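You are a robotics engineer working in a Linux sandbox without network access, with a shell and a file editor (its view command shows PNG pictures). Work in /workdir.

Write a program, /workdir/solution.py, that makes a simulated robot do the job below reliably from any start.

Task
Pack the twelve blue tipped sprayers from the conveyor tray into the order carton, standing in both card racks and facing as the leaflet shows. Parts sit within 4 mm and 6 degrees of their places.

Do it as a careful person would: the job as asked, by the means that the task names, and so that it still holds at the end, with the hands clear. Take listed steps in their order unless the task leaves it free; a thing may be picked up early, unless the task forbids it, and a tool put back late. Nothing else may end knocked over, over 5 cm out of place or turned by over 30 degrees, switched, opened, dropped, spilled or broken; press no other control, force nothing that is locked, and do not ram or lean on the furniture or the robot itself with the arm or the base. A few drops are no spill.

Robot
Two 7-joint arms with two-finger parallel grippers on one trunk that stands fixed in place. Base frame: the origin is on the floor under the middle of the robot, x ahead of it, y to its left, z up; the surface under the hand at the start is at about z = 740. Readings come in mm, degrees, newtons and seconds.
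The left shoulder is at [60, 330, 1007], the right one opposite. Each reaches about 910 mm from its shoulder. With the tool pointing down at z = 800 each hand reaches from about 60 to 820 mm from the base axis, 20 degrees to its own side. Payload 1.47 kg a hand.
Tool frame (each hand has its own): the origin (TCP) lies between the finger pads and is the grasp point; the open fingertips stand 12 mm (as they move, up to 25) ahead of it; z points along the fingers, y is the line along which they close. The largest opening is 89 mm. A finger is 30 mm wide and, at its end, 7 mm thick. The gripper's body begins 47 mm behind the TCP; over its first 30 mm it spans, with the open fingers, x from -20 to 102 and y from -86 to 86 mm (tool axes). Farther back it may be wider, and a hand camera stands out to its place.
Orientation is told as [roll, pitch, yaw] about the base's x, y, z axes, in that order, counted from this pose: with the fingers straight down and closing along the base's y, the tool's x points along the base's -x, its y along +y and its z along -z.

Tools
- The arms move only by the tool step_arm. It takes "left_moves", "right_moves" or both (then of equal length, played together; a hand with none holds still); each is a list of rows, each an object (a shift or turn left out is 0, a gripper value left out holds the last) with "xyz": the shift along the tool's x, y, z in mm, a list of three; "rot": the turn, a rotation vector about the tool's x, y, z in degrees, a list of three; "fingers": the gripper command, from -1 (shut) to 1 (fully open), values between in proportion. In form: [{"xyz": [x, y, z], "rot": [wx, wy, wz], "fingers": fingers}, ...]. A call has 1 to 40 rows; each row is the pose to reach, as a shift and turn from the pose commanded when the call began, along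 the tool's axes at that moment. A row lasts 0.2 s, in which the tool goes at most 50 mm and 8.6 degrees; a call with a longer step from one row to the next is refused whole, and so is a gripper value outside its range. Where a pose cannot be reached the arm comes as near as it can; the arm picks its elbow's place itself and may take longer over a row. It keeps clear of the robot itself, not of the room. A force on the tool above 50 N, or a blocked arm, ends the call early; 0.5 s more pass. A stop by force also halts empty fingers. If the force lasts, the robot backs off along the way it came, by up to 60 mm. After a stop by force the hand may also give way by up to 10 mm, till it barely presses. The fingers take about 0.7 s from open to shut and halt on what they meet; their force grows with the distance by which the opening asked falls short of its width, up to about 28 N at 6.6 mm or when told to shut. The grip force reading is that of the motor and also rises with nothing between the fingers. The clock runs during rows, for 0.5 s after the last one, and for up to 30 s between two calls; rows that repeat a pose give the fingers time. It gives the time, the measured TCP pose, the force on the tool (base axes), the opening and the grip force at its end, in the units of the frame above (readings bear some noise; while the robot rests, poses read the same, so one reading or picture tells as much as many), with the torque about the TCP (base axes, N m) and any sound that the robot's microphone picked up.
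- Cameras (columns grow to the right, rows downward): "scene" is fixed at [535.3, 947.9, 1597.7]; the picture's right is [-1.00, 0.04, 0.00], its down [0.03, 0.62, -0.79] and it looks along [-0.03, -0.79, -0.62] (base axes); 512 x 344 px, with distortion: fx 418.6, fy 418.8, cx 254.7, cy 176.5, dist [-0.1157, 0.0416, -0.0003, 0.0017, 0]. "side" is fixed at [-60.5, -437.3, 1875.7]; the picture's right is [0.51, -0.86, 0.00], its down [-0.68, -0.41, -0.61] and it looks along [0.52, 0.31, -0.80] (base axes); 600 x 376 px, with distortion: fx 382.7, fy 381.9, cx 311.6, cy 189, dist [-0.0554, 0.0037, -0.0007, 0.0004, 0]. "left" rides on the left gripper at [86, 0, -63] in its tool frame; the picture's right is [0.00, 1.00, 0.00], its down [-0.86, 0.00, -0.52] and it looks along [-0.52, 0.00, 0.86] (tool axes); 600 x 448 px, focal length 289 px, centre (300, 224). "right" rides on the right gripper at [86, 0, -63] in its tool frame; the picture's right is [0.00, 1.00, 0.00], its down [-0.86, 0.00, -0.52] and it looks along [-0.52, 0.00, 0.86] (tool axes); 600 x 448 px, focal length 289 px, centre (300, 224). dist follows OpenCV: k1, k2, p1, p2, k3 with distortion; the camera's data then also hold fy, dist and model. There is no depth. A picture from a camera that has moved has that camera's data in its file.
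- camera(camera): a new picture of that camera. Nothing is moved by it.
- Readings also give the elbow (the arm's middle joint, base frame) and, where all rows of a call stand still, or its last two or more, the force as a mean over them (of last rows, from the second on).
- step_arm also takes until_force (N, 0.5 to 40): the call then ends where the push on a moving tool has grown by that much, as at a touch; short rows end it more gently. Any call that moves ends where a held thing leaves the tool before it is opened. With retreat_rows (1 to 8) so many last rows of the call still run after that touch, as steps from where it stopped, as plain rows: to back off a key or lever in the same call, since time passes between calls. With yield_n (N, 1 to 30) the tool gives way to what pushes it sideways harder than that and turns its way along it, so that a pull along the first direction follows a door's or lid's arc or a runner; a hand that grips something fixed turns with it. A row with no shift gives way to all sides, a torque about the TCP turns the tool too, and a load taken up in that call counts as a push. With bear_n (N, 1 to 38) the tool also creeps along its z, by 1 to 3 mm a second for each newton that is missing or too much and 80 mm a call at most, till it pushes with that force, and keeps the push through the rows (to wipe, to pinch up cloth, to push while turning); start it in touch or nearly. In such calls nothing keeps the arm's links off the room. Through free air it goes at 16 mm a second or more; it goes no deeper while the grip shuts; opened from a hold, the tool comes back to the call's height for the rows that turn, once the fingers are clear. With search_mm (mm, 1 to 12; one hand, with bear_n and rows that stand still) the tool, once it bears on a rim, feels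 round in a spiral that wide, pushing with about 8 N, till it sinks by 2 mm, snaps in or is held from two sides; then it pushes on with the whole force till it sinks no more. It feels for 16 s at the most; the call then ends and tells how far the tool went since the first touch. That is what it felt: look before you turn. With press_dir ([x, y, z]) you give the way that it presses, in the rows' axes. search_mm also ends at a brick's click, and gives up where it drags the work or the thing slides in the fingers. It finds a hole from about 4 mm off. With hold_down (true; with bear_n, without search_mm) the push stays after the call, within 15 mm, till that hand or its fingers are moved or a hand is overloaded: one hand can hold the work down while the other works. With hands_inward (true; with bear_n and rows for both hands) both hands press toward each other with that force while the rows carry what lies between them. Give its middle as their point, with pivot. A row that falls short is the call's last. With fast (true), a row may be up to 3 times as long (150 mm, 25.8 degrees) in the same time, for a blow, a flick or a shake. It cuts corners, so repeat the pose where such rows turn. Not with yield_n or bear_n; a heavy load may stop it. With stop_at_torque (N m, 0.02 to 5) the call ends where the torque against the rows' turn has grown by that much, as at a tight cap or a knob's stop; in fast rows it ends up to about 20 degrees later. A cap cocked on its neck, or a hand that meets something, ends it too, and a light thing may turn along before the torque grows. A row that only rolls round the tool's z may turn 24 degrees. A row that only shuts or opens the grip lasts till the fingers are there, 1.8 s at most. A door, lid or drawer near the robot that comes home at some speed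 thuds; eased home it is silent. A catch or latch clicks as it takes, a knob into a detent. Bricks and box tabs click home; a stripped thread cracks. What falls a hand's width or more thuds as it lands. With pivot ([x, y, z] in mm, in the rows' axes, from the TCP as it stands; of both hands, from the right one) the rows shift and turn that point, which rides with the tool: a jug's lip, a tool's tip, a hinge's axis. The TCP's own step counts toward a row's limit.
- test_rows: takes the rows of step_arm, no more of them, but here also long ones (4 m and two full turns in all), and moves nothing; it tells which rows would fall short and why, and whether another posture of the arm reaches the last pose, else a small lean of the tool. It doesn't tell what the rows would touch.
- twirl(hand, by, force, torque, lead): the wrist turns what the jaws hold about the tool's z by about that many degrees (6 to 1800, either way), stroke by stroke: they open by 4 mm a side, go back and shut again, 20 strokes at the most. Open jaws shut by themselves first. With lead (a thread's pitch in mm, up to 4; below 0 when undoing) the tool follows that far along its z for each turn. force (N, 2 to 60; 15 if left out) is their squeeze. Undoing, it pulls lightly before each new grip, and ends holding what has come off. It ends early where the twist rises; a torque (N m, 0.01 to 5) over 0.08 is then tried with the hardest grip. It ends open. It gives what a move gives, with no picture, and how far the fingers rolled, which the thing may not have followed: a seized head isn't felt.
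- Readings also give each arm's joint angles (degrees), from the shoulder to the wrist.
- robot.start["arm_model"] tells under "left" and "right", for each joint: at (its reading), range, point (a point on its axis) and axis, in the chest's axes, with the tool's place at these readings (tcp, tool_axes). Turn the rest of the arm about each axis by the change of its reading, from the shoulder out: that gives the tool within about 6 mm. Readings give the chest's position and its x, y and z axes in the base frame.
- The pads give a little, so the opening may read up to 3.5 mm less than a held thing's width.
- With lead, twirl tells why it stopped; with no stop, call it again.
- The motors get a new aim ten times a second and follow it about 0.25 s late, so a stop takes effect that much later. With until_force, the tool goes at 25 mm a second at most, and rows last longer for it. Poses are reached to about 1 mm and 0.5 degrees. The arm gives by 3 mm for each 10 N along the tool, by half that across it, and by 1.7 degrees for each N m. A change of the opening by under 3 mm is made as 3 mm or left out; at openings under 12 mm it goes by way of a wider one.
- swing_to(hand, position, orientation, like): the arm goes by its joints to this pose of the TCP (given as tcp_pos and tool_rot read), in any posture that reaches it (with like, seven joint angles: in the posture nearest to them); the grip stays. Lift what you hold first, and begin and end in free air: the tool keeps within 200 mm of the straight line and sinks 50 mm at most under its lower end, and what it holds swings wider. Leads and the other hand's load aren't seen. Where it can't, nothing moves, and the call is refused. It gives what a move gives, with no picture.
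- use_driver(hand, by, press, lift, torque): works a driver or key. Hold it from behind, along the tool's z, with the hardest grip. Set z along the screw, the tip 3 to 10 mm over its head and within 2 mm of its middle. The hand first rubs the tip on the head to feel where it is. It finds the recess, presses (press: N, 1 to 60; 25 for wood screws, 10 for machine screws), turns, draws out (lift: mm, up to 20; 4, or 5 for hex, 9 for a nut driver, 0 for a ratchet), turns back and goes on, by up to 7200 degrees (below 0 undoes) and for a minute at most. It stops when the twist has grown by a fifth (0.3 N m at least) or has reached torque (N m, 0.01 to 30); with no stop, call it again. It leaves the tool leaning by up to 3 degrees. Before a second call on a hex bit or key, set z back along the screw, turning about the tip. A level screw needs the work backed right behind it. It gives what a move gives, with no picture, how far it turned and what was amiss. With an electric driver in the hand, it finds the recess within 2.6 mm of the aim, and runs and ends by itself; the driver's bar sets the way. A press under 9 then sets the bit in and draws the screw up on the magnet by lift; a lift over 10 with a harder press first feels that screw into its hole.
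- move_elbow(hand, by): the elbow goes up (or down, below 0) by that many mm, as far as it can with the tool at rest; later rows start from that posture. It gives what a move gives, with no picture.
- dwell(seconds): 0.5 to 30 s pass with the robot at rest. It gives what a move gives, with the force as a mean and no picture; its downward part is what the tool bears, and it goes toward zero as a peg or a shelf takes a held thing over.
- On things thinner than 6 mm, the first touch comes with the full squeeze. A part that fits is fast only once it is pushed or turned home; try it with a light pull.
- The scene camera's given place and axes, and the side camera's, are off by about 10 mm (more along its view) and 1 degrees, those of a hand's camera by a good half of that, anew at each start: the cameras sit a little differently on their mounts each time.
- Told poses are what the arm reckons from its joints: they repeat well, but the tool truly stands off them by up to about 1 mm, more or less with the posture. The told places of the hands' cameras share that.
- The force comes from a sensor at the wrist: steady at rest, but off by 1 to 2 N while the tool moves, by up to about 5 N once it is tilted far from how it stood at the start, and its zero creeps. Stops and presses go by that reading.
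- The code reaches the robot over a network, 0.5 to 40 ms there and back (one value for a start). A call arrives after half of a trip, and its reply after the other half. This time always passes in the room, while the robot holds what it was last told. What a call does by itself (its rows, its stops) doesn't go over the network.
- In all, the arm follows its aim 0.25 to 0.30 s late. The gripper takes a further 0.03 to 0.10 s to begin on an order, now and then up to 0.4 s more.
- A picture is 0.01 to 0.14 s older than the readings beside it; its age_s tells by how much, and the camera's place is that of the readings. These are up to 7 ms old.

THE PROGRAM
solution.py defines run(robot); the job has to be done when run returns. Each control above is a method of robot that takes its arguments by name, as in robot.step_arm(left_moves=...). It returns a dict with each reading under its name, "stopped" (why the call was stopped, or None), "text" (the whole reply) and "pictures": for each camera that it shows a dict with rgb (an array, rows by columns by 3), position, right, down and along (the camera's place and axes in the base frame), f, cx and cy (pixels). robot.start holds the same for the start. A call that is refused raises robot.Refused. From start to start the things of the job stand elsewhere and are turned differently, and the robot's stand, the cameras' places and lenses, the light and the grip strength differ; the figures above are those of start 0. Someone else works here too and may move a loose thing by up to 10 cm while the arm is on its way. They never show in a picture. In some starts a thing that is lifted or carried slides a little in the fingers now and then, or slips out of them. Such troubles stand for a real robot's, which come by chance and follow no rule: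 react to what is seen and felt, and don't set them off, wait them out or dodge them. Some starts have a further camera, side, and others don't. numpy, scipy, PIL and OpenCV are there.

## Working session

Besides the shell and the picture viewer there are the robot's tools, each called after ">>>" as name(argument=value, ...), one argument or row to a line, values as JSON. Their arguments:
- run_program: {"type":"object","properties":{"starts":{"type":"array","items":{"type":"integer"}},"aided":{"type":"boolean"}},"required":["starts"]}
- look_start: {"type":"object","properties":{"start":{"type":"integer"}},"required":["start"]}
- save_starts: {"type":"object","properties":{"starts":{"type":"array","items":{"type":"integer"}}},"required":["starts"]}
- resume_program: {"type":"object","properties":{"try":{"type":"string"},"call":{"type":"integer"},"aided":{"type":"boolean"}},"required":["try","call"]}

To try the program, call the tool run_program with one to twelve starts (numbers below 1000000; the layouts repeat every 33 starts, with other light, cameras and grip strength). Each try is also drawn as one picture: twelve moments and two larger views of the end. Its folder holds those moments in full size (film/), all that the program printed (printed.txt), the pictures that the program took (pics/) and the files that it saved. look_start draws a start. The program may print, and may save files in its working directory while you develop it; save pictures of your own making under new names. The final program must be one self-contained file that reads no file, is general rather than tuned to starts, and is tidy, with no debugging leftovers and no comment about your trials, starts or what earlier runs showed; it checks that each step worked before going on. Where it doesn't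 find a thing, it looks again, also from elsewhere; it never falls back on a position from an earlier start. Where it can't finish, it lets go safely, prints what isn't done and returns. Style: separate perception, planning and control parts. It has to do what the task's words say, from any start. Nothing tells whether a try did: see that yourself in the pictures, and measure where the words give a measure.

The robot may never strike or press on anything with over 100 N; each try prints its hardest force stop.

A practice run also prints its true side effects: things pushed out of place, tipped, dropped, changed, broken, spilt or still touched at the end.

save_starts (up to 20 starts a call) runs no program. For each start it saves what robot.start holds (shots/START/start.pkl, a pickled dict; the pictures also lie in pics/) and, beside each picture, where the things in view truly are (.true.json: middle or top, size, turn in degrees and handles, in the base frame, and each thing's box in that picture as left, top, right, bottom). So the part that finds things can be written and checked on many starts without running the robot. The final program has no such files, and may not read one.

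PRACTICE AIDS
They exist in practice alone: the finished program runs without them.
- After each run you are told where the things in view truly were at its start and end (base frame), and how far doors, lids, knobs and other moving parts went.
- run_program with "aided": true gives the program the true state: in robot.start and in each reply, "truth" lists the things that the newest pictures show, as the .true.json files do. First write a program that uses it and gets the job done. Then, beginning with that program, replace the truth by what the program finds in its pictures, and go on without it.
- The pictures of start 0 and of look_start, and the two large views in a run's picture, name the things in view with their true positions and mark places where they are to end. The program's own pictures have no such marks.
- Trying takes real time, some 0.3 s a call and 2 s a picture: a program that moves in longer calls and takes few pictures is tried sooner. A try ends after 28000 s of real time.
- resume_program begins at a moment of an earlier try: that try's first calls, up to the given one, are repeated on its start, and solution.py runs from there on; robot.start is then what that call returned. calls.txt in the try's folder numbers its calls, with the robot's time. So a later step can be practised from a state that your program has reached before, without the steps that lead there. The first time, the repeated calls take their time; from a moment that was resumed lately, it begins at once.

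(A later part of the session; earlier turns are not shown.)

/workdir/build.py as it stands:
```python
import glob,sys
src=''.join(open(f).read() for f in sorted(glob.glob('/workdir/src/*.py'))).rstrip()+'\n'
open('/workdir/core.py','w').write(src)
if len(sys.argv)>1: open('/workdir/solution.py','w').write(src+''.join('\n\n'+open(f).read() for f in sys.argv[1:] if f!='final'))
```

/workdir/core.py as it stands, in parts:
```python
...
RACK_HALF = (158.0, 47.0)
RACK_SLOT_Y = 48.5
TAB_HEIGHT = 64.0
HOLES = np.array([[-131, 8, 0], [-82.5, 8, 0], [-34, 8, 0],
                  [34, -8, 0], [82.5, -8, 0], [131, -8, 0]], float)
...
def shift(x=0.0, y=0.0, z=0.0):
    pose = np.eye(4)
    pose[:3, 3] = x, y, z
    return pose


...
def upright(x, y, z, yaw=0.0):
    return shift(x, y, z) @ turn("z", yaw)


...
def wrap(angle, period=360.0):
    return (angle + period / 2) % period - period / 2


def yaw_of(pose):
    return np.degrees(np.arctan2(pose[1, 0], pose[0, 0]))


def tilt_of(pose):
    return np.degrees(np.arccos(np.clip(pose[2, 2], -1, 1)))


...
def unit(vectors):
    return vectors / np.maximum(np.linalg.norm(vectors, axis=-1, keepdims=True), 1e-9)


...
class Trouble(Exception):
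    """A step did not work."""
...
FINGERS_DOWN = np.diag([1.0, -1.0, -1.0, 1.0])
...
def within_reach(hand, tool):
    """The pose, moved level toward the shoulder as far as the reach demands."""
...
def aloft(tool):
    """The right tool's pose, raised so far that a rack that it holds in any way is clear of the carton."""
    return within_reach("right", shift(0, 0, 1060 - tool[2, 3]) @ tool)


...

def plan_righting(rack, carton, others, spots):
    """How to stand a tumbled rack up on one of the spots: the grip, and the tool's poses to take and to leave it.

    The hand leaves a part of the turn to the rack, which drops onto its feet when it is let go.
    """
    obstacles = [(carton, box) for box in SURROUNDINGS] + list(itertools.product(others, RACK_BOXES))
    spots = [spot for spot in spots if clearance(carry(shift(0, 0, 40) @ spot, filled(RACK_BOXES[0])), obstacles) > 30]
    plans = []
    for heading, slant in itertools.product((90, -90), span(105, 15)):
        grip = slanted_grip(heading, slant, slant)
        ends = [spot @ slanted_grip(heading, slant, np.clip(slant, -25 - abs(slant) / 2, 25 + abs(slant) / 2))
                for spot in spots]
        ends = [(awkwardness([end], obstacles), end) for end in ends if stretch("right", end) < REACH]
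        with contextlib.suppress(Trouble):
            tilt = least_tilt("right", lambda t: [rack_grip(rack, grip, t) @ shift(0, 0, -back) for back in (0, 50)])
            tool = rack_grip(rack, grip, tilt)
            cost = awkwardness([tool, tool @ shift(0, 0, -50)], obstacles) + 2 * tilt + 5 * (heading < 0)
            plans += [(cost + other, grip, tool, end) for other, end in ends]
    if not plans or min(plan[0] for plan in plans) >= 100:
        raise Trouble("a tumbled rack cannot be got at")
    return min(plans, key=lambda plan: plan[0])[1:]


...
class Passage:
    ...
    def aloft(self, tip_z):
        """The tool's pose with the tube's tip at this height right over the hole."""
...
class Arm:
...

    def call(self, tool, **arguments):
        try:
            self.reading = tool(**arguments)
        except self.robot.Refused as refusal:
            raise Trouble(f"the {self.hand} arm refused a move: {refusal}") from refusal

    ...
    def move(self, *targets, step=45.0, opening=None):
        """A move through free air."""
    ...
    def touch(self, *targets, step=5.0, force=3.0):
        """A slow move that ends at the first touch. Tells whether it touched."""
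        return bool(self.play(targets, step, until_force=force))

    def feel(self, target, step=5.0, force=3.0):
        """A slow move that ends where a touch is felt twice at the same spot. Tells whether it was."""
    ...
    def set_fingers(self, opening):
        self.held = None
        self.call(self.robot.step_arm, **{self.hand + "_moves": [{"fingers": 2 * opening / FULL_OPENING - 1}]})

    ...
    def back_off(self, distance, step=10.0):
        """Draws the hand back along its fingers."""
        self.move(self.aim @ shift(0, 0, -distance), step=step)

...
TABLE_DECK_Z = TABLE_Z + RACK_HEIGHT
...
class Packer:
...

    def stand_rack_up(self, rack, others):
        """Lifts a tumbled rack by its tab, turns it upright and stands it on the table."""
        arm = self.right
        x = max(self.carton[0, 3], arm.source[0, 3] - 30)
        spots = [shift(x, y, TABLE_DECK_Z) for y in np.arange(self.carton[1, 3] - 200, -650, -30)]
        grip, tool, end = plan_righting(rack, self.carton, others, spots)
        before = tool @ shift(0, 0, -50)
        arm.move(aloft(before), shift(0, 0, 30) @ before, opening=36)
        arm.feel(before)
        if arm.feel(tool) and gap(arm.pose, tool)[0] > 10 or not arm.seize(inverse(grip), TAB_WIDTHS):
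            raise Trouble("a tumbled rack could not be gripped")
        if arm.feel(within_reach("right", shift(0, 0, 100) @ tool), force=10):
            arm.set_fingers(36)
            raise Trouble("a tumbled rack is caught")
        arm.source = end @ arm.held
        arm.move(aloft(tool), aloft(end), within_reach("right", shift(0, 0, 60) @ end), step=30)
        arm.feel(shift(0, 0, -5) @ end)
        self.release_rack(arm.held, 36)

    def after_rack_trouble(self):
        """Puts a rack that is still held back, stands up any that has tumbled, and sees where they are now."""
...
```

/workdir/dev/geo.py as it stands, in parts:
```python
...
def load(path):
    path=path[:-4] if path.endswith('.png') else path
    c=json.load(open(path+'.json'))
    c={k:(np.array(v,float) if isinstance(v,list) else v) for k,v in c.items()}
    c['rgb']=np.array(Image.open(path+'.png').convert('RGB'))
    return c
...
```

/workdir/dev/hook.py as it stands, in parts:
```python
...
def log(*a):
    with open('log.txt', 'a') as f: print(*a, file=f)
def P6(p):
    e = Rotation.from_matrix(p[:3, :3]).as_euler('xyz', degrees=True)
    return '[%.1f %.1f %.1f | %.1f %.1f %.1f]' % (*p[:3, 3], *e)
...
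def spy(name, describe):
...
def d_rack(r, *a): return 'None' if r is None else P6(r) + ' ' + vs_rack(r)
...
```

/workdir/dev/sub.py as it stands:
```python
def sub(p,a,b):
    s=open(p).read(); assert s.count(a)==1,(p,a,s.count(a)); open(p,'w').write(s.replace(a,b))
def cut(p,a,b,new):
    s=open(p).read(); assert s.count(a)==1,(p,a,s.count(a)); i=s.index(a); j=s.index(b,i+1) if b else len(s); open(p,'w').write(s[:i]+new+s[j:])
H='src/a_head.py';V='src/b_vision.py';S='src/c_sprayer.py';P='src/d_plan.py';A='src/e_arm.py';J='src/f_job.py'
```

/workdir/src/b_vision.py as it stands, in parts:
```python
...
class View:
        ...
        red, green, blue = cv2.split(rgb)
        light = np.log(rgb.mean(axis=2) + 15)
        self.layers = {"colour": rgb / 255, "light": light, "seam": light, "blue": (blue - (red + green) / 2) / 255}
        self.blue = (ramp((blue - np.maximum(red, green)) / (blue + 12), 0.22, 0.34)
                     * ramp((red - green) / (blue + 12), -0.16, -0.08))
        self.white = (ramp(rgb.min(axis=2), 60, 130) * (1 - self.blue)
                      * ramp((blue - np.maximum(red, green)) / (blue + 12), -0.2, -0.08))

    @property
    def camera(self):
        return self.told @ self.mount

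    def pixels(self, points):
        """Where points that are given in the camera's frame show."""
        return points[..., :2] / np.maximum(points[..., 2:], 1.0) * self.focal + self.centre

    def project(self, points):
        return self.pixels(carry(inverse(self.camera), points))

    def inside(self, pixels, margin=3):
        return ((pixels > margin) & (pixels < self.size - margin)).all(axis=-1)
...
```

View /tmp/m.png

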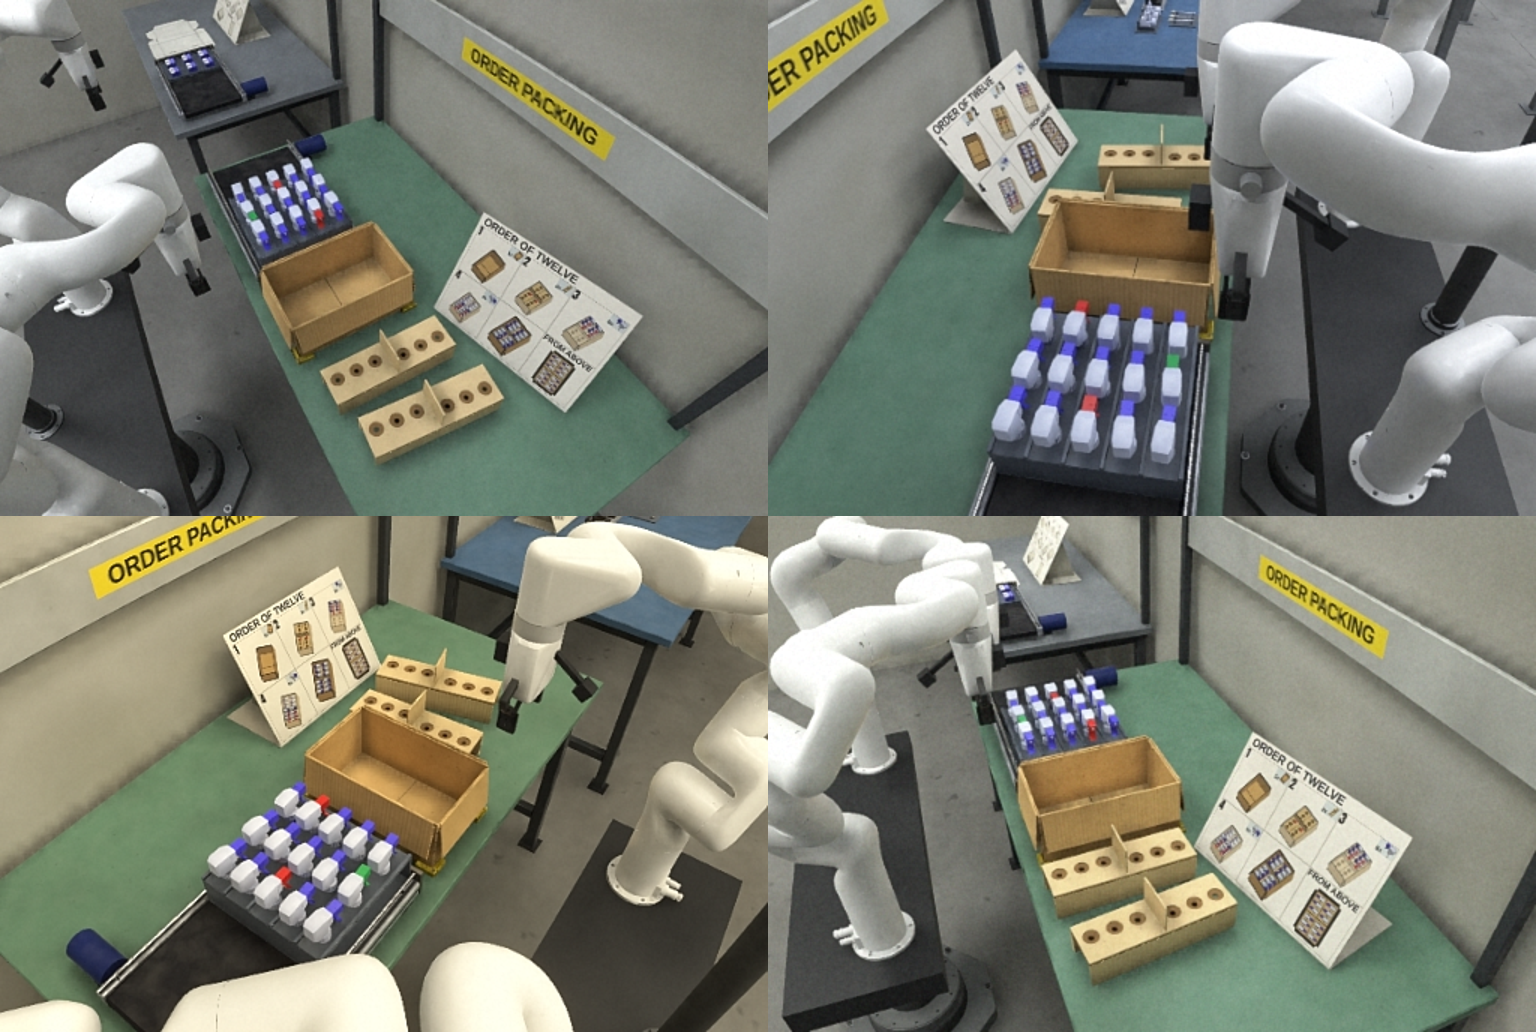

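```bash
cd /workdir && cat > /tmp/e.py <<'EOF'
import sys; sys.path.insert(0,'dev')
from sub import *
sub(J,'''        x = max(self.carton[0, 3], arm.source[0, 3] - 30)
        spots = [shift(x, y, TABLE_DECK_Z) for y in np.arange(self.carton[1, 3] - 200, -650, -30)]
''','''        spots = [shift(*self.carton[:2, 3] - [dx, dy], TABLE_DECK_Z) for dx in (0, 35) for dy in range(200, 501, 30)]
        spots.append(upright(*arm.source[:2, 3], TABLE_DECK_Z, wrap(yaw_of(arm.source), 180)))
''')
import json,glob,re
tab={}
for f in sorted(glob.glob('runs/021_start*/log.txt')):
    L=open(f).read().split('\n')
    xs=[l for l in L if l.startswith('XS')]
    if not xs: continue
    d=json.loads(xs[0][3:]); c=open(f.replace('log.txt','calls.txt')).read().strip().split('\n')[-1].split()
    d['start']=f; tab[float(c[1])]=d; print(f,c)
open('dev/x_resume.py','w').write('XS = '+repr(tab)+'''
spy('find_any_racks', lambda r, *a: '; '.join(d_rack(p) for p in r))
spy('plan_righting', lambda r, *a: ' '.join(P6(p @ FINGERS_DOWN) for p in r))
def _run(robot):
    d = XS[min(XS, key=lambda t: abs(t - robot.start['t']))]
    log(d['start'])
    pk = Packer(robot); arm = pk.right
    arm.mount = np.array(d['mount']); arm.bias = np.array(d['bias']); arm.looks = 10; arm.aim = arm.pose
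    pk.carton = np.array(d['carton']); pk.racks = [np.array(r) for r in d['racks']]
    arm.source = shift(*pk.carton[:2, 3] + [0, -230], 814)
    try: pk.after_rack_trouble()
    except Trouble as t: print(t)
    print(len(pk.racks), 'in carton')
''')
EOF
python /tmp/e.py && python build.py dev/hook.py dev/x_resume.py
```

```text
runs/021_start1/log.txt ['80', '121.7', 's', 'swing_to']
runs/021_start10/log.txt ['80', '119.6', 's', 'swing_to']
runs/021_start11/log.txt ['82', '119.4', 's', 'swing_to']
runs/021_start12/log.txt ['91', '130.7', 's', 'swing_to']
runs/021_start13/log.txt ['101', '131.4', 's', 'swing_to']
runs/021_start18/log.txt ['53', '73.5', 's', 'swing_to']
runs/021_start2/log.txt ['53', '74.5', 's', 'swing_to']
runs/021_start5/log.txt ['53', '74.4', 's', 'swing_to']
runs/021_start7/log.txt ['82', '116.2', 's', 'swing_to']
runs/021_start8/log.txt ['53', '70.5', 's', 'swing_to']
```

>>> resume_program(
  try="021_start1",
  call=80,
  aided=true,
)

```text
start 1: the program ran to its end; ended at 161 s after 21 calls; force stops 0; side effects: card rack is still touched; picture: runs/023_start1/film.png
truly, at the start (base frame, mm): card rack middle [620.0, -228.0, 809.0], turned -86.0 degrees; blue tipped short sprayer middle [464.0, 389.0, 850.0], turned -94.0 degrees; blue tipped short sprayer middle [520.0, 389.0, 850.0], turned -87.0 degrees; blue tipped short sprayer middle [630.0, 389.0, 850.0], turned -91.0 degrees; blue tipped short sprayer middle [685.0, 389.0, 850.0], turned -93.0 degrees; blue tipped short sprayer middle [520.0, 302.0, 850.0], turned -88.0 degrees; blue tipped short sprayer middle [575.0, 302.0, 850.0], turned -90.0 degrees; card rack middle [561.0, -444.0, 809.0], turned -109.0 degrees; blue tipped short sprayer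 middle [630.0, 302.0, 850.0], turned -92.0 degrees; blue tipped short sprayer middle [684.0, 302.0, 850.0], turned -94.0 degrees; blue tipped short sprayer middle [465.0, 215.0, 850.0], turned -87.0 degrees; blue tipped short sprayer middle [520.0, 215.0, 850.0], turned -89.0 degrees; blue tipped short sprayer middle [575.0, 215.0, 850.0], turned -91.0 degrees; blue tipped short sprayer middle [686.0, 215.0, 850.0], turned -86.0 degrees; order carton near flap middle [412.0, 0.0, 837.0], turned to 172.0 degrees (shut -90.0, open 172.0); order carton right flap middle [585.0, -110.0, 842.0], turned to 172.0 degrees (shut -90.0, open 172.0)
truly, at the end (base frame, mm): card rack middle [584.0, -166.0, 815.0], turned -90.0 degrees; blue tipped short sprayer middle [464.0, 389.0, 850.0], turned -94.0 degrees; blue tipped short sprayer middle [520.0, 389.0, 850.0], turned -87.0 degrees; blue tipped short sprayer middle [630.0, 389.0, 850.0], turned -91.0 degrees; blue tipped short sprayer middle [685.0, 389.0, 850.0], turned -93.0 degrees; blue tipped short sprayer middle [520.0, 302.0, 850.0], turned -88.0 degrees; blue tipped short sprayer middle [575.0, 302.0, 850.0], turned -90.0 degrees; card rack middle [586.0, -279.0, 874.0], turned -90.0 degrees; blue tipped short sprayer middle [630.0, 302.0, 850.0], turned -92.0 degrees; blue tipped short sprayer middle [684.0, 302.0, 850.0], turned -94.0 degrees; blue tipped short sprayer middle [465.0, 215.0, 850.0], turned -87.0 degrees; blue tipped short sprayer middle [520.0, 215.0, 850.0], turned -89.0 degrees; blue tipped short sprayer middle [575.0, 215.0, 850.0], turned -91.0 degrees; blue tipped short sprayer middle [686.0, 215.0, 850.0], turned -86.0 degrees; order carton right flap middle [584.0, -323.0, 842.0],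 turned to 173.7 degrees (shut -90.0, open 172.0); order carton middle [584.0, -215.0, 814.0], turned -90.0 degrees
truly, parts that move: order carton near flap turns from -90 (shut) to 172 (open) degrees: 172 at the start, 172 to 172 on the way, 172 at the end; order carton right flap turns from -90 (shut) to 172 (open) degrees: 172 at the start, 172 to 174 on the way, 173.7 at the end; order carton left flap turns from -90 (shut) to 172 (open) degrees: 172 at the start, 172 to 172 on the way, 172 at the end
the right arm did not get where it should
1 in carton
```

```bash
cd /workdir && cat runs/023_start1/log.txt | cut -c1-330
```

```text
runs/021_start1/log.txt
1 t127 r move<look_from<search_racks 22 [482.2, 261.2, 1070.3] [0.1, 31.8, -179.7] F [-0.1, 0.0, -0.1] op 12.8 q [-94, -57, 114, 43, 27, 77, 47]
      aim-err [-1.5 -0.6 -0.8  0.  -0.1 -0.2]
2 t128 r move<look_from<search_racks 3 [483.0, 260.3, 1070.5] [0.1, 31.9, -179.7] F [-0.4, 0.2, -0.4] op 12.8 q [-94, -57, 114, 43, 27, 77, 47]
      aim-err [-1.1 -0.  -0.7  0.  -0.1 -0.2]
3 PIC right look<look_from<search_racks<after_rack_trouble
4 t130 r move<look_from<search_racks 6 [483.6, 90.1, 1069.8] [-0.1, 31.9, -180.0] F [-0.4, 0.1, -0.6] op 12.8 q [-58, -35, 92, 101, 18, 52, 35]
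      aim-err [-1.   0.1 -0.1  0.1 -0.1  0. ]
5 PIC right look<look_from<search_racks<after_rack_trouble
6 t131 r move<look_from<search_racks 6 [484.8, -79.6, 1070.5] [-0.1, 31.9, -180.0] F [-0.2, 0.1, -0.5] op 12.8 q [-30, -33, 57, 127, 18, 44, 19]
7 PIC right look<look_from<search_racks<after_rack_trouble
8 t133 r move<look_from<search_racks 6 [484.6, -249.2, 1070.7] [-0.1, 31.9, -180.0] F [-0.2, 0.7, -0.7] op 12.8 q [-23, -37, 31, 141, 21, 42, -4]
9 PIC right look<look_from<search_racks<after_rack_trouble
10 t135 r move<look_from<search_racks 6 [484.8, -419.9, 1070.5] [-0.1, 31.9, 180.0] F [-0.4, 0.3, -0.2] op 12.8 q [-26, -31, 10, 140, 21, 42, -28]
11 PIC right look<look_from<search_racks<after_rack_trouble
12 t137 r move<look_from<search_racks 6 [485.3, -589.8, 1070.5] [-0.2, 31.8, 180.0] F [-0.2, 0.4, -0.6] op 12.8 q [-28, -15, -9, 125, 23, 46, -50]
13 PIC right look<look_from<search_racks<after_rack_trouble
    > find_any_racks 1.5s [583.9 48.5 820.2 | -0.4 0.0 -0.1] err [-1.1 -0.5  0.2] yaw -0.1 tilt 0.4/0; [582.9 -134.9 862.8 | 58.9 -0.3 -0.5] err [-1.   0.4  0.2] yaw -0.5 tilt 58.9/53
14 t141 r go_home<search_racks<after_rack_trouble 0 [440.2, -470.4, 1099.9] [-0.1, 24.9, -90.0] F [-0.1, 0.3, -0.6] op 12.8 q [-17, -5, -15, 101, 20, 97, -122]
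    > plan_righting 0.7s [0.0 0.0 44.0 | 0.0 0.0 90.0] [582.5 -172.5 885.5 | -0.6 -58.9 90.0] [584.3 -260.0 858.0 | 0.0 0.0 90.0]
15 t144 r move<stand_rack_up<after_rack_trouble 12 [582.7, -214.4, 941.8] [0.5, 58.9, -90.0] F [-0.1, 0.1, 0.1] op 36.0 q [-6, 20, -3, 108, 61, 77, -128]
16 t147 r touch<feel<stand_rack_up 9 [583.0, -215.2, 911.5] [0.6, 58.9, -90.0] F [-0.5, 0.3, 0.2] op 36.0 q [-7, 23, -2, 109, 62, 76, -131]
17 t150 r touch<feel<stand_rack_up 13 [583.0, -171.6, 885.7] [0.6, 58.9, -90.0] F [-0.3, 0.1, -0.2] op 36.0 q [-4, 25, 0, 111, 66, 70, -133]
18 t151 r set_fingers<seize<stand_rack_up 1 [583.0, -171.6, 885.9] [0.3, 58.8, -90.1] F [0.0, 0.1, 0.1] op 4.0 q [-4, 25, 0, 111, 65, 70, -132]
19 t156 r touch<feel<stand_rack_up 22 [583.1, -172.0, 985.0] [0.6, 58.9, -90.0] F [-0.2, -0.2, -3.5] op 4.0 q [-4, 16, 0, 108, 62, 76, -122]
20 t160 r move<stand_rack_up<after_rack_trouble 18 [586.3, -265.5, 921.6] [0.3, -0.1, -90.3] F [0.3, -6.9, 6.2] op 4.0 q [7, 14, 0, 108, 0, 59, -83]
21 t161 r move<stand_rack_up<after_rack_trouble 3 [585.9, -264.1, 917.9] [0.2, -0.5, -90.2] F [1.3, -11.7, 6.0] op 4.0 q [7, 14, 0, 108, -1, 58, -82]
TROUBLE Trouble the right arm did not get where it should ['move', 'stand_rack_up', 'after_rack_trouble']
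END calls 21 pics 6 cpu 3
```

View /workdir/runs/023_start1/film.png

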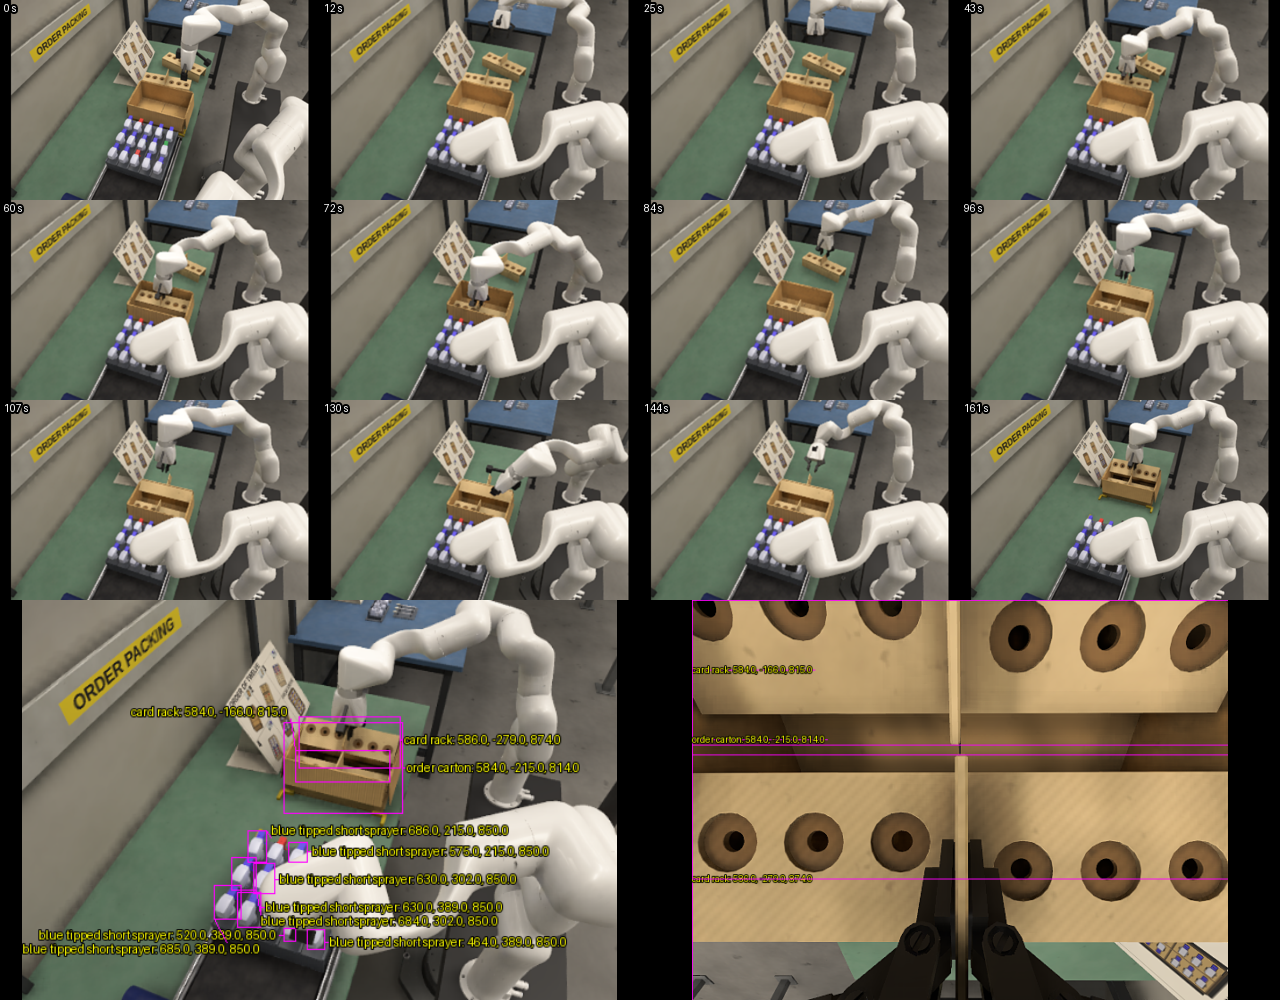

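```bash
cd /workdir && grep -E "lower_rack|seize" runs/022_start10/log.txt | cut -c1-170 | head -14; grep -E "lower_rack|seize" runs/022_start4/log.txt | cut -c1-170 | head -8; python - <<'EOF'
import pickle
s=pickle.load(open('shots/1/start.pkl','rb')); print(s.keys())
EOF
grep -h "mean" runs/022_start10/log.txt | head -3 | cut -c1-400
```

```text
31 t42 r set_fingers<seize<take_rack 1 [684.2, -261.0, 858.7] [-0.1, 8.0, -92.9] F [-0.1, 0.2, 0.1] op 4.0 q [10, 36, -8, 85, 15, 59, -91]
32 t44 r move<lower_rack<pack_rack 5 [684.1, -260.9, 899.5] [-0.1, 8.0, -92.9] F [0.3, -0.1, -0.8] op 4.0 q [10, 34, -8, 82, 14, 64, -90]
33 t46 r move<rise<lower_rack 8 [683.8, -260.9, 1028.9] [-0.1, 8.1, -92.9] F [-0.3, 0.1, -0.9] op 4.0 q [8, 32, -8, 64, 12, 84, -87]
34 t48 r move<lower_rack<pack_rack 8 [685.3, -81.6, 1029.3] [0.1, 8.0, -89.9] F [-0.1, 0.1, -0.9] op 4.0 q [21, 46, -6, 41, 12, 91, -72]
35 PIC right look<check_rack_grip<lower_rack<pack_rack
36 t49 r move<lower_rack<pack_rack 3 [685.6, -81.6, 1020.3] [0.3, 8.4, -89.8] F [-0.1, -0.1, -1.0] op 4.0 q [21, 44, -6, 45, 12, 88, -73]
37 t52 r touch<feel<lower_rack 11 [686.8, -81.9, 994.6] [0.2, 8.4, -89.8] F [-0.1, 0.1, -0.8] op 4.0 q [22, 43, -6, 52, 12, 82, -74]
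38 t58 r touch<feel<lower_rack 25 [685.8, -81.6, 880.4] [-0.3, 8.5, -89.9] F [0.1, 0.3, -1.1] op 4.0 q [22, 44, -4, 69, 12, 65, -76]
39 t62 r touch<feel<lower_rack 18 [685.7, -1.8, 880.4] [-0.3, 8.5, -89.9] F [-0.2, 0.0, -0.9] op 4.0 q [27, 53, -3, 53, 11, 71, -68]
40 t63 r touch<feel<lower_rack 3 [685.6, -1.7, 880.4] [0.2, 8.4, -90.3] F [-0.1, 0.0, -0.9] op 4.0 q [27, 52, -3, 55, 11, 70, -68]
41 PIC right look<check_rack_grip<lower_rack<pack_rack
42 t65 r touch<feel<lower_rack 7 [686.0, -1.8, 872.0] [0.1, 8.4, -89.8] F [-0.1, 0.2, -0.6] op 4.0 q [27, 53, -3, 55, 11, 69, -68]
43 t67 r touch<lower_rack<pack_rack 7 [686.3, -1.6, 865.0] [0.1, 8.4, -89.9] F [0.2, 0.5, 0.5] op 4.0 q [28, 53, -5, 56, 13, 68, -69] stopped in row 7 (right hand): TOUCH
44 t68 r set_fingers<release_rack<lower_rack 1 [686.3, -1.7, 864.9] [0.1, 8.4, -89.9] F [-0.1, 0.2, -0.2] op 24.0 q [28, 53, -5, 56, 13, 68, -69]
31 t44 r set_fingers<seize<take_rack 1 [627.1, -285.4, 857.2] [0.2, -0.3, -72.7] F [-0.1, -0.1, 0.2] op 4.0 q [14, 26, -10, 102, 5, 52, -106]
32 t45 r move<lower_rack<pack_rack 5 [626.7, -285.4, 897.1] [0.1, -0.1, -72.8] F [0.0, 0.0, -0.5] op 4.0 q [13, 23, -10, 99, 4, 58, -106]
33 t47 r move<rise<lower_rack 8 [626.6, -285.8, 1027.3] [0.0, -0.1, -72.7] F [-0.2, 0.0, -0.3] op 4.0 q [12, 18, -10, 84, 3, 78, -105]
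34 t50 r move<lower_rack<pack_rack 9 [585.0, -81.3, 1028.0] [0.1, 0.0, -90.0] F [0.1, -0.1, -0.6] op 4.0 q [31, 21, -7, 80, 2, 79, -66]
35 PIC right look<check_rack_grip<lower_rack<pack_rack
36 t51 r move<lower_rack<pack_rack 3 [584.4, -82.7, 1019.3] [0.2, 0.5, -90.0] F [-0.1, 0.0, -0.4] op 4.0 q [30, 20, -7, 82, 3, 77, -66]
37 t54 r touch<feel<lower_rack 11 [584.7, -82.6, 993.5] [0.2, 0.5, -90.0] F [-0.1, 0.0, -0.4] op 4.0 q [30, 21, -6, 86, 3, 73, -66]
38 t59 r touch<feel<lower_rack 25 [585.2, -82.0, 878.9] [-0.3, 0.1, -90.0] F [-0.2, 0.2, -0.6] op 4.0 q [32, 26, -8, 97, 4, 57, -68]
dict_keys(['stopped', 'text', 't', 'left_tcp_pos', 'left_tool_rot', 'left_force', 'left_wrist_torque', 'left_opening', 'left_gripper_force', 'left_joint angles', 'left_elbow', 'right_tcp_pos', 'right_tool_rot', 'right_force', 'right_wrist_torque', 'right_opening', 'right_gripper_force', 'right_joint angles', 'right_elbow', 'chest position', 'chest axes', 'pictures', 'arm_model'])
```

```bash
cd /workdir && cat > /tmp/e.py <<'EOF'
import sys; sys.path.insert(0,'dev')
from sub import *
sub(A,'''    def call(self, tool''','''    @property
    def load(self):
        return -self.reading[self.hand + "_force"][2]

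    def call(self, tool''')
sub(J,'''        if arm.feel(within_reach("right", shift(0, 0, 100) @ tool), force=10):
            arm.set_fingers(36)
            raise Trouble("a tumbled rack is caught")
        arm.source = end @ arm.held
        arm.move(aloft(tool), aloft(end)''','''        self.pull_free(rack)
        arm.source = end @ arm.held
        arm.move(aloft(arm.aim), aloft(end)''')
sub(J,'''    def stand_rack_up(''','''    def pull_free(self, rack):
        """Draws a gripped rack out of where it lies, by a way on which it does not take the carton along."""
        arm = self.right
        start, idle = arm.aim, arm.load
        for way in ways_out(rack):
            passed = [start]
            for offset in way:
                if arm.feel(within_reach("right", shift(*offset) @ start), force=6) or arm.load > idle + 2.2 * RACK_WEIGHT:
                    break
                passed.append(arm.aim)
            else:
                return
            arm.touch(*reversed(passed), force=8)
        arm.set_fingers(36)
        arm.back_off(50)
        raise Trouble("a tumbled rack is caught")

    def stand_rack_up(''')
sub(P,'''def plan_righting(''','''def ways_out(rack):
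    """Ways to free a rack, as offsets. One that straddles a wall may have a foot under the flap."""
    up = np.array([0.0, 0.0, 1.0])
    slants = [rack[:3, 2], unit(rack[:3, 2] - 0.35 * up), up] if tilt_of(rack) < 70 else [up]
    return [[20 * slant, 40 * slant] + [40 * slant + rise * up for rise in (20, 45, 80)] for slant in slants]


def plan_righting(''')
sub(H,'''RACK_SLOT_Y = 48.5
''','''RACK_SLOT_Y = 48.5
RACK_WEIGHT = 0.7                # newtons
''')
EOF
python /tmp/e.py && python build.py dev/hook.py dev/x_resume.py
```

```text
(no output)
```

>>> resume_program(
  try="021_start1",
  call=80,
  aided=true,
)

```text
start 1: the program ran to its end; ended at 203 s after 49 calls; force stops 0; side effects: none; picture: runs/024_start1/film.png
truly, at the start (base frame, mm): card rack middle [620.0, -228.0, 809.0], turned -86.0 degrees; blue tipped short sprayer middle [464.0, 389.0, 850.0], turned -94.0 degrees; blue tipped short sprayer middle [520.0, 389.0, 850.0], turned -87.0 degrees; blue tipped short sprayer middle [630.0, 389.0, 850.0], turned -91.0 degrees; blue tipped short sprayer middle [685.0, 389.0, 850.0], turned -93.0 degrees; blue tipped short sprayer middle [520.0, 302.0, 850.0], turned -88.0 degrees; blue tipped short sprayer middle [575.0, 302.0, 850.0], turned -90.0 degrees; card rack middle [561.0, -444.0, 809.0], turned -109.0 degrees; blue tipped short sprayer middle [630.0, 302.0, 850.0], turned -92.0 degrees; blue tipped short sprayer middle [684.0, 302.0, 850.0], turned -94.0 degrees; blue tipped short sprayer middle [465.0, 215.0, 850.0], turned -87.0 degrees; blue tipped short sprayer middle [520.0, 215.0, 850.0], turned -89.0 degrees; blue tipped short sprayer middle [575.0, 215.0, 850.0], turned -91.0 degrees;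 blue tipped short sprayer middle [686.0, 215.0, 850.0], turned -86.0 degrees; order carton near flap middle [412.0, 0.0, 837.0], turned to 172.0 degrees (shut -90.0, open 172.0); order carton right flap middle [585.0, -110.0, 842.0], turned to 172.0 degrees (shut -90.0, open 172.0)
truly, at the end (base frame, mm): card rack middle [583.0, 48.0, 815.0], turned -90.0 degrees; blue tipped short sprayer middle [464.0, 389.0, 850.0], turned -94.0 degrees; blue tipped short sprayer middle [520.0, 389.0, 850.0], turned -87.0 degrees; blue tipped short sprayer middle [630.0, 389.0, 850.0], turned -91.0 degrees; blue tipped short sprayer middle [685.0, 389.0, 850.0], turned -93.0 degrees; blue tipped short sprayer middle [520.0, 302.0, 850.0], turned -88.0 degrees; blue tipped short sprayer middle [575.0, 302.0, 850.0], turned -90.0 degrees; card rack middle [585.0, -264.0, 809.0], turned -90.0 degrees; blue tipped short sprayer middle [630.0, 302.0, 850.0], turned -92.0 degrees; blue tipped short sprayer middle [684.0, 302.0, 850.0], turned -94.0 degrees; blue tipped short sprayer middle [465.0, 215.0, 850.0], turned -87.0 degrees; blue tipped short sprayer middle [520.0, 215.0, 850.0], turned -89.0 degrees; blue tipped short sprayer middle [575.0, 215.0, 850.0], turned -91.0 degrees; blue tipped short sprayer middle [686.0, 215.0, 850.0], turned -86.0 degrees; green tipped short sprayer middle [466.0, 302.0, 850.0], turned -86.0 degrees; red tipped short sprayer middle [575.0, 389.0, 850.0], turned -89.0 degrees
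truly, parts that move: order carton near flap turns from -90 (shut) to 172 (open) degrees: 172 at the start, 172 to 172 on the way, 172 at the end; order carton right flap turns from -90 (shut) to 172 (open) degrees: 172 at the start, 172 to 174 on the way, 174 at the end; order carton left flap turns from -90 (shut) to 172 (open) degrees: 172 at the start, 172 to 172 on the way, 172 at the end
1 in carton
```

>>> resume_program(
  try="021_start5",
  call=53,
  aided=true,
)

```text
start 5: the program ran to its end; ended at 91 s after 13 calls; force stops 0; side effects: none; picture: runs/025_start5/film.png
truly, at the start (base frame, mm): card rack middle [609.0, -454.0, 809.0], turned -75.0 degrees; blue tipped short sprayer middle [464.0, 189.0, 850.0], turned -94.0 degrees; blue tipped short sprayer middle [520.0, 189.0, 850.0], turned -87.0 degrees; blue tipped short sprayer middle [630.0, 189.0, 850.0], turned -91.0 degrees; blue tipped short sprayer middle [685.0, 189.0, 850.0], turned -93.0 degrees; blue tipped short sprayer middle [520.0, 102.0, 850.0], turned -88.0 degrees; blue tipped short sprayer middle [575.0, 102.0, 850.0], turned -90.0 degrees; card rack middle [571.0, -648.0, 809.0], turned 99.0 degrees; blue tipped short sprayer middle [630.0, 102.0, 850.0], turned -92.0 degrees; blue tipped short sprayer middle [684.0, 102.0, 850.0], turned -94.0 degrees; blue tipped short sprayer middle [465.0, 15.0, 850.0], turned -87.0 degrees; blue tipped short sprayer middle [520.0, 15.0, 850.0], turned -89.0 degrees; blue tipped short sprayer middle [575.0, 15.0, 850.0], turned -91.0 degrees; blue tipped short sprayer middle [686.0, 15.0, 850.0], turned -86.0 degrees; green tipped short sprayer middle [466.0, 102.0, 850.0], turned -86.0 degrees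; order carton near flap middle [412.0, -200.0, 837.0], turned to 172.0 degrees (shut -90.0, open 172.0)
truly, at the end (base frame, mm): card rack middle [584.0, -207.0, 793.0], turned -92.0 degrees; blue tipped short sprayer middle [464.0, 189.0, 850.0], turned -94.0 degrees; blue tipped short sprayer middle [520.0, 189.0, 850.0], turned -87.0 degrees; blue tipped short sprayer middle [630.0, 189.0, 850.0], turned -91.0 degrees; blue tipped short sprayer middle [685.0, 189.0, 850.0], turned -93.0 degrees; blue tipped short sprayer middle [520.0, 102.0, 850.0], turned -88.0 degrees; blue tipped short sprayer middle [575.0, 102.0, 850.0], turned -90.0 degrees; card rack middle [571.0, -648.0, 809.0], turned 99.0 degrees; blue tipped short sprayer middle [630.0, 102.0, 850.0], turned -92.0 degrees; blue tipped short sprayer middle [684.0, 102.0, 850.0], turned -94.0 degrees; blue tipped short sprayer middle [465.0, 15.0, 850.0], turned -87.0 degrees; blue tipped short sprayer middle [520.0, 15.0, 850.0], turned -89.0 degrees; blue tipped short sprayer middle [575.0, 15.0, 850.0], turned -91.0 degrees; blue tipped short sprayer middle [686.0, 15.0, 850.0], turned -86.0 degrees; order carton right flap middle [585.0, -309.0, 842.0], turned to 172.0 degrees (shut -90.0, open 172.0); red tipped short sprayer middle [575.0, 189.0, 850.0], turned -89.0 degrees
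truly, parts that move: order carton near flap turns from -90 (shut) to 172 (open) degrees: 172 at the start, 172 to 172 on the way, 172 at the end; order carton right flap turns from -90 (shut) to 172 (open) degrees: 172 at the start, 172 to 172 on the way, 172 at the end; order carton left flap turns from -90 (shut) to 172 (open) degrees: 172 at the start, 172 to 172 on the way, 172 at the end
a tumbled rack cannot be got at
0 in carton
```

>>> resume_program(
  try="021_start8",
  call=53,
  aided=true,
)

```text
start 8: the program ran to its end; ended at 87 s after 13 calls; force stops 0; side effects: none; picture: runs/026_start8/film.png
truly, at the start (base frame, mm): card rack middle [560.0, -394.0, 809.0], turned -87.0 degrees; blue tipped short sprayer middle [464.0, 239.0, 850.0], turned -94.0 degrees; blue tipped short sprayer middle [520.0, 239.0, 850.0], turned -87.0 degrees; blue tipped short sprayer middle [630.0, 239.0, 850.0], turned -91.0 degrees; blue tipped short sprayer middle [684.0, 239.0, 850.0], turned -93.0 degrees; blue tipped short sprayer middle [520.0, 152.0, 850.0], turned -88.0 degrees; blue tipped short sprayer middle [575.0, 152.0, 850.0], turned -90.0 degrees; card rack middle [542.0, -554.0, 809.0], turned 86.0 degrees; blue tipped short sprayer middle [630.0, 152.0, 850.0], turned -92.0 degrees; blue tipped short sprayer middle [684.0, 152.0, 850.0], turned -94.0 degrees; blue tipped short sprayer middle [465.0, 65.0, 850.0], turned -87.0 degrees; blue tipped short sprayer middle [520.0, 65.0, 850.0], turned -89.0 degrees; blue tipped short sprayer middle [575.0, 65.0, 850.0], turned -91.0 degrees; blue tipped short sprayer middle [686.0, 65.0, 850.0], turned -86.0 degrees; order carton near flap middle [412.0, -150.0,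 837.0], turned to 172.0 degrees (shut -90.0, open 172.0); order carton right flap middle [585.0, -260.0, 842.0], turned to 172.0 degrees (shut -90.0, open 172.0)
truly, at the end (base frame, mm): card rack middle [569.0, -438.0, 787.0], turned -91.0 degrees; blue tipped short sprayer middle [464.0, 239.0, 850.0], turned -94.0 degrees; blue tipped short sprayer middle [520.0, 239.0, 850.0], turned -87.0 degrees; blue tipped short sprayer middle [630.0, 239.0, 850.0], turned -91.0 degrees; blue tipped short sprayer middle [684.0, 239.0, 850.0], turned -93.0 degrees; blue tipped short sprayer middle [520.0, 152.0, 850.0], turned -88.0 degrees; blue tipped short sprayer middle [575.0, 152.0, 850.0], turned -90.0 degrees; card rack middle [542.0, -558.0, 809.0], turned 85.0 degrees; blue tipped short sprayer middle [630.0, 152.0, 850.0], turned -92.0 degrees; blue tipped short sprayer middle [684.0, 152.0, 850.0], turned -94.0 degrees; blue tipped short sprayer middle [465.0, 65.0, 850.0], turned -87.0 degrees; blue tipped short sprayer middle [520.0, 65.0, 850.0], turned -89.0 degrees; blue tipped short sprayer middle [575.0, 65.0, 850.0], turned -91.0 degrees; blue tipped short sprayer middle [686.0, 65.0, 850.0], turned -86.0 degrees; red tipped short sprayer middle [575.0, 239.0, 850.0], turned -89.0 degrees; green tipped short sprayer middle [465.0, 152.0, 850.0], turned -86.0 degrees
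truly, parts that move: order carton near flap turns from -90 (shut) to 172 (open) degrees: 172 at the start, 172 to 172 on the way, 172 at the end; order carton right flap turns from -90 (shut) to 172 (open) degrees: 172 at the start, 172 to 174 on the way, 174 at the end; order carton left flap turns from -90 (shut) to 172 (open) degrees: 172 at the start, 172 to 172 on the way, 172 at the end
a tumbled rack cannot be got at
0 in carton
```

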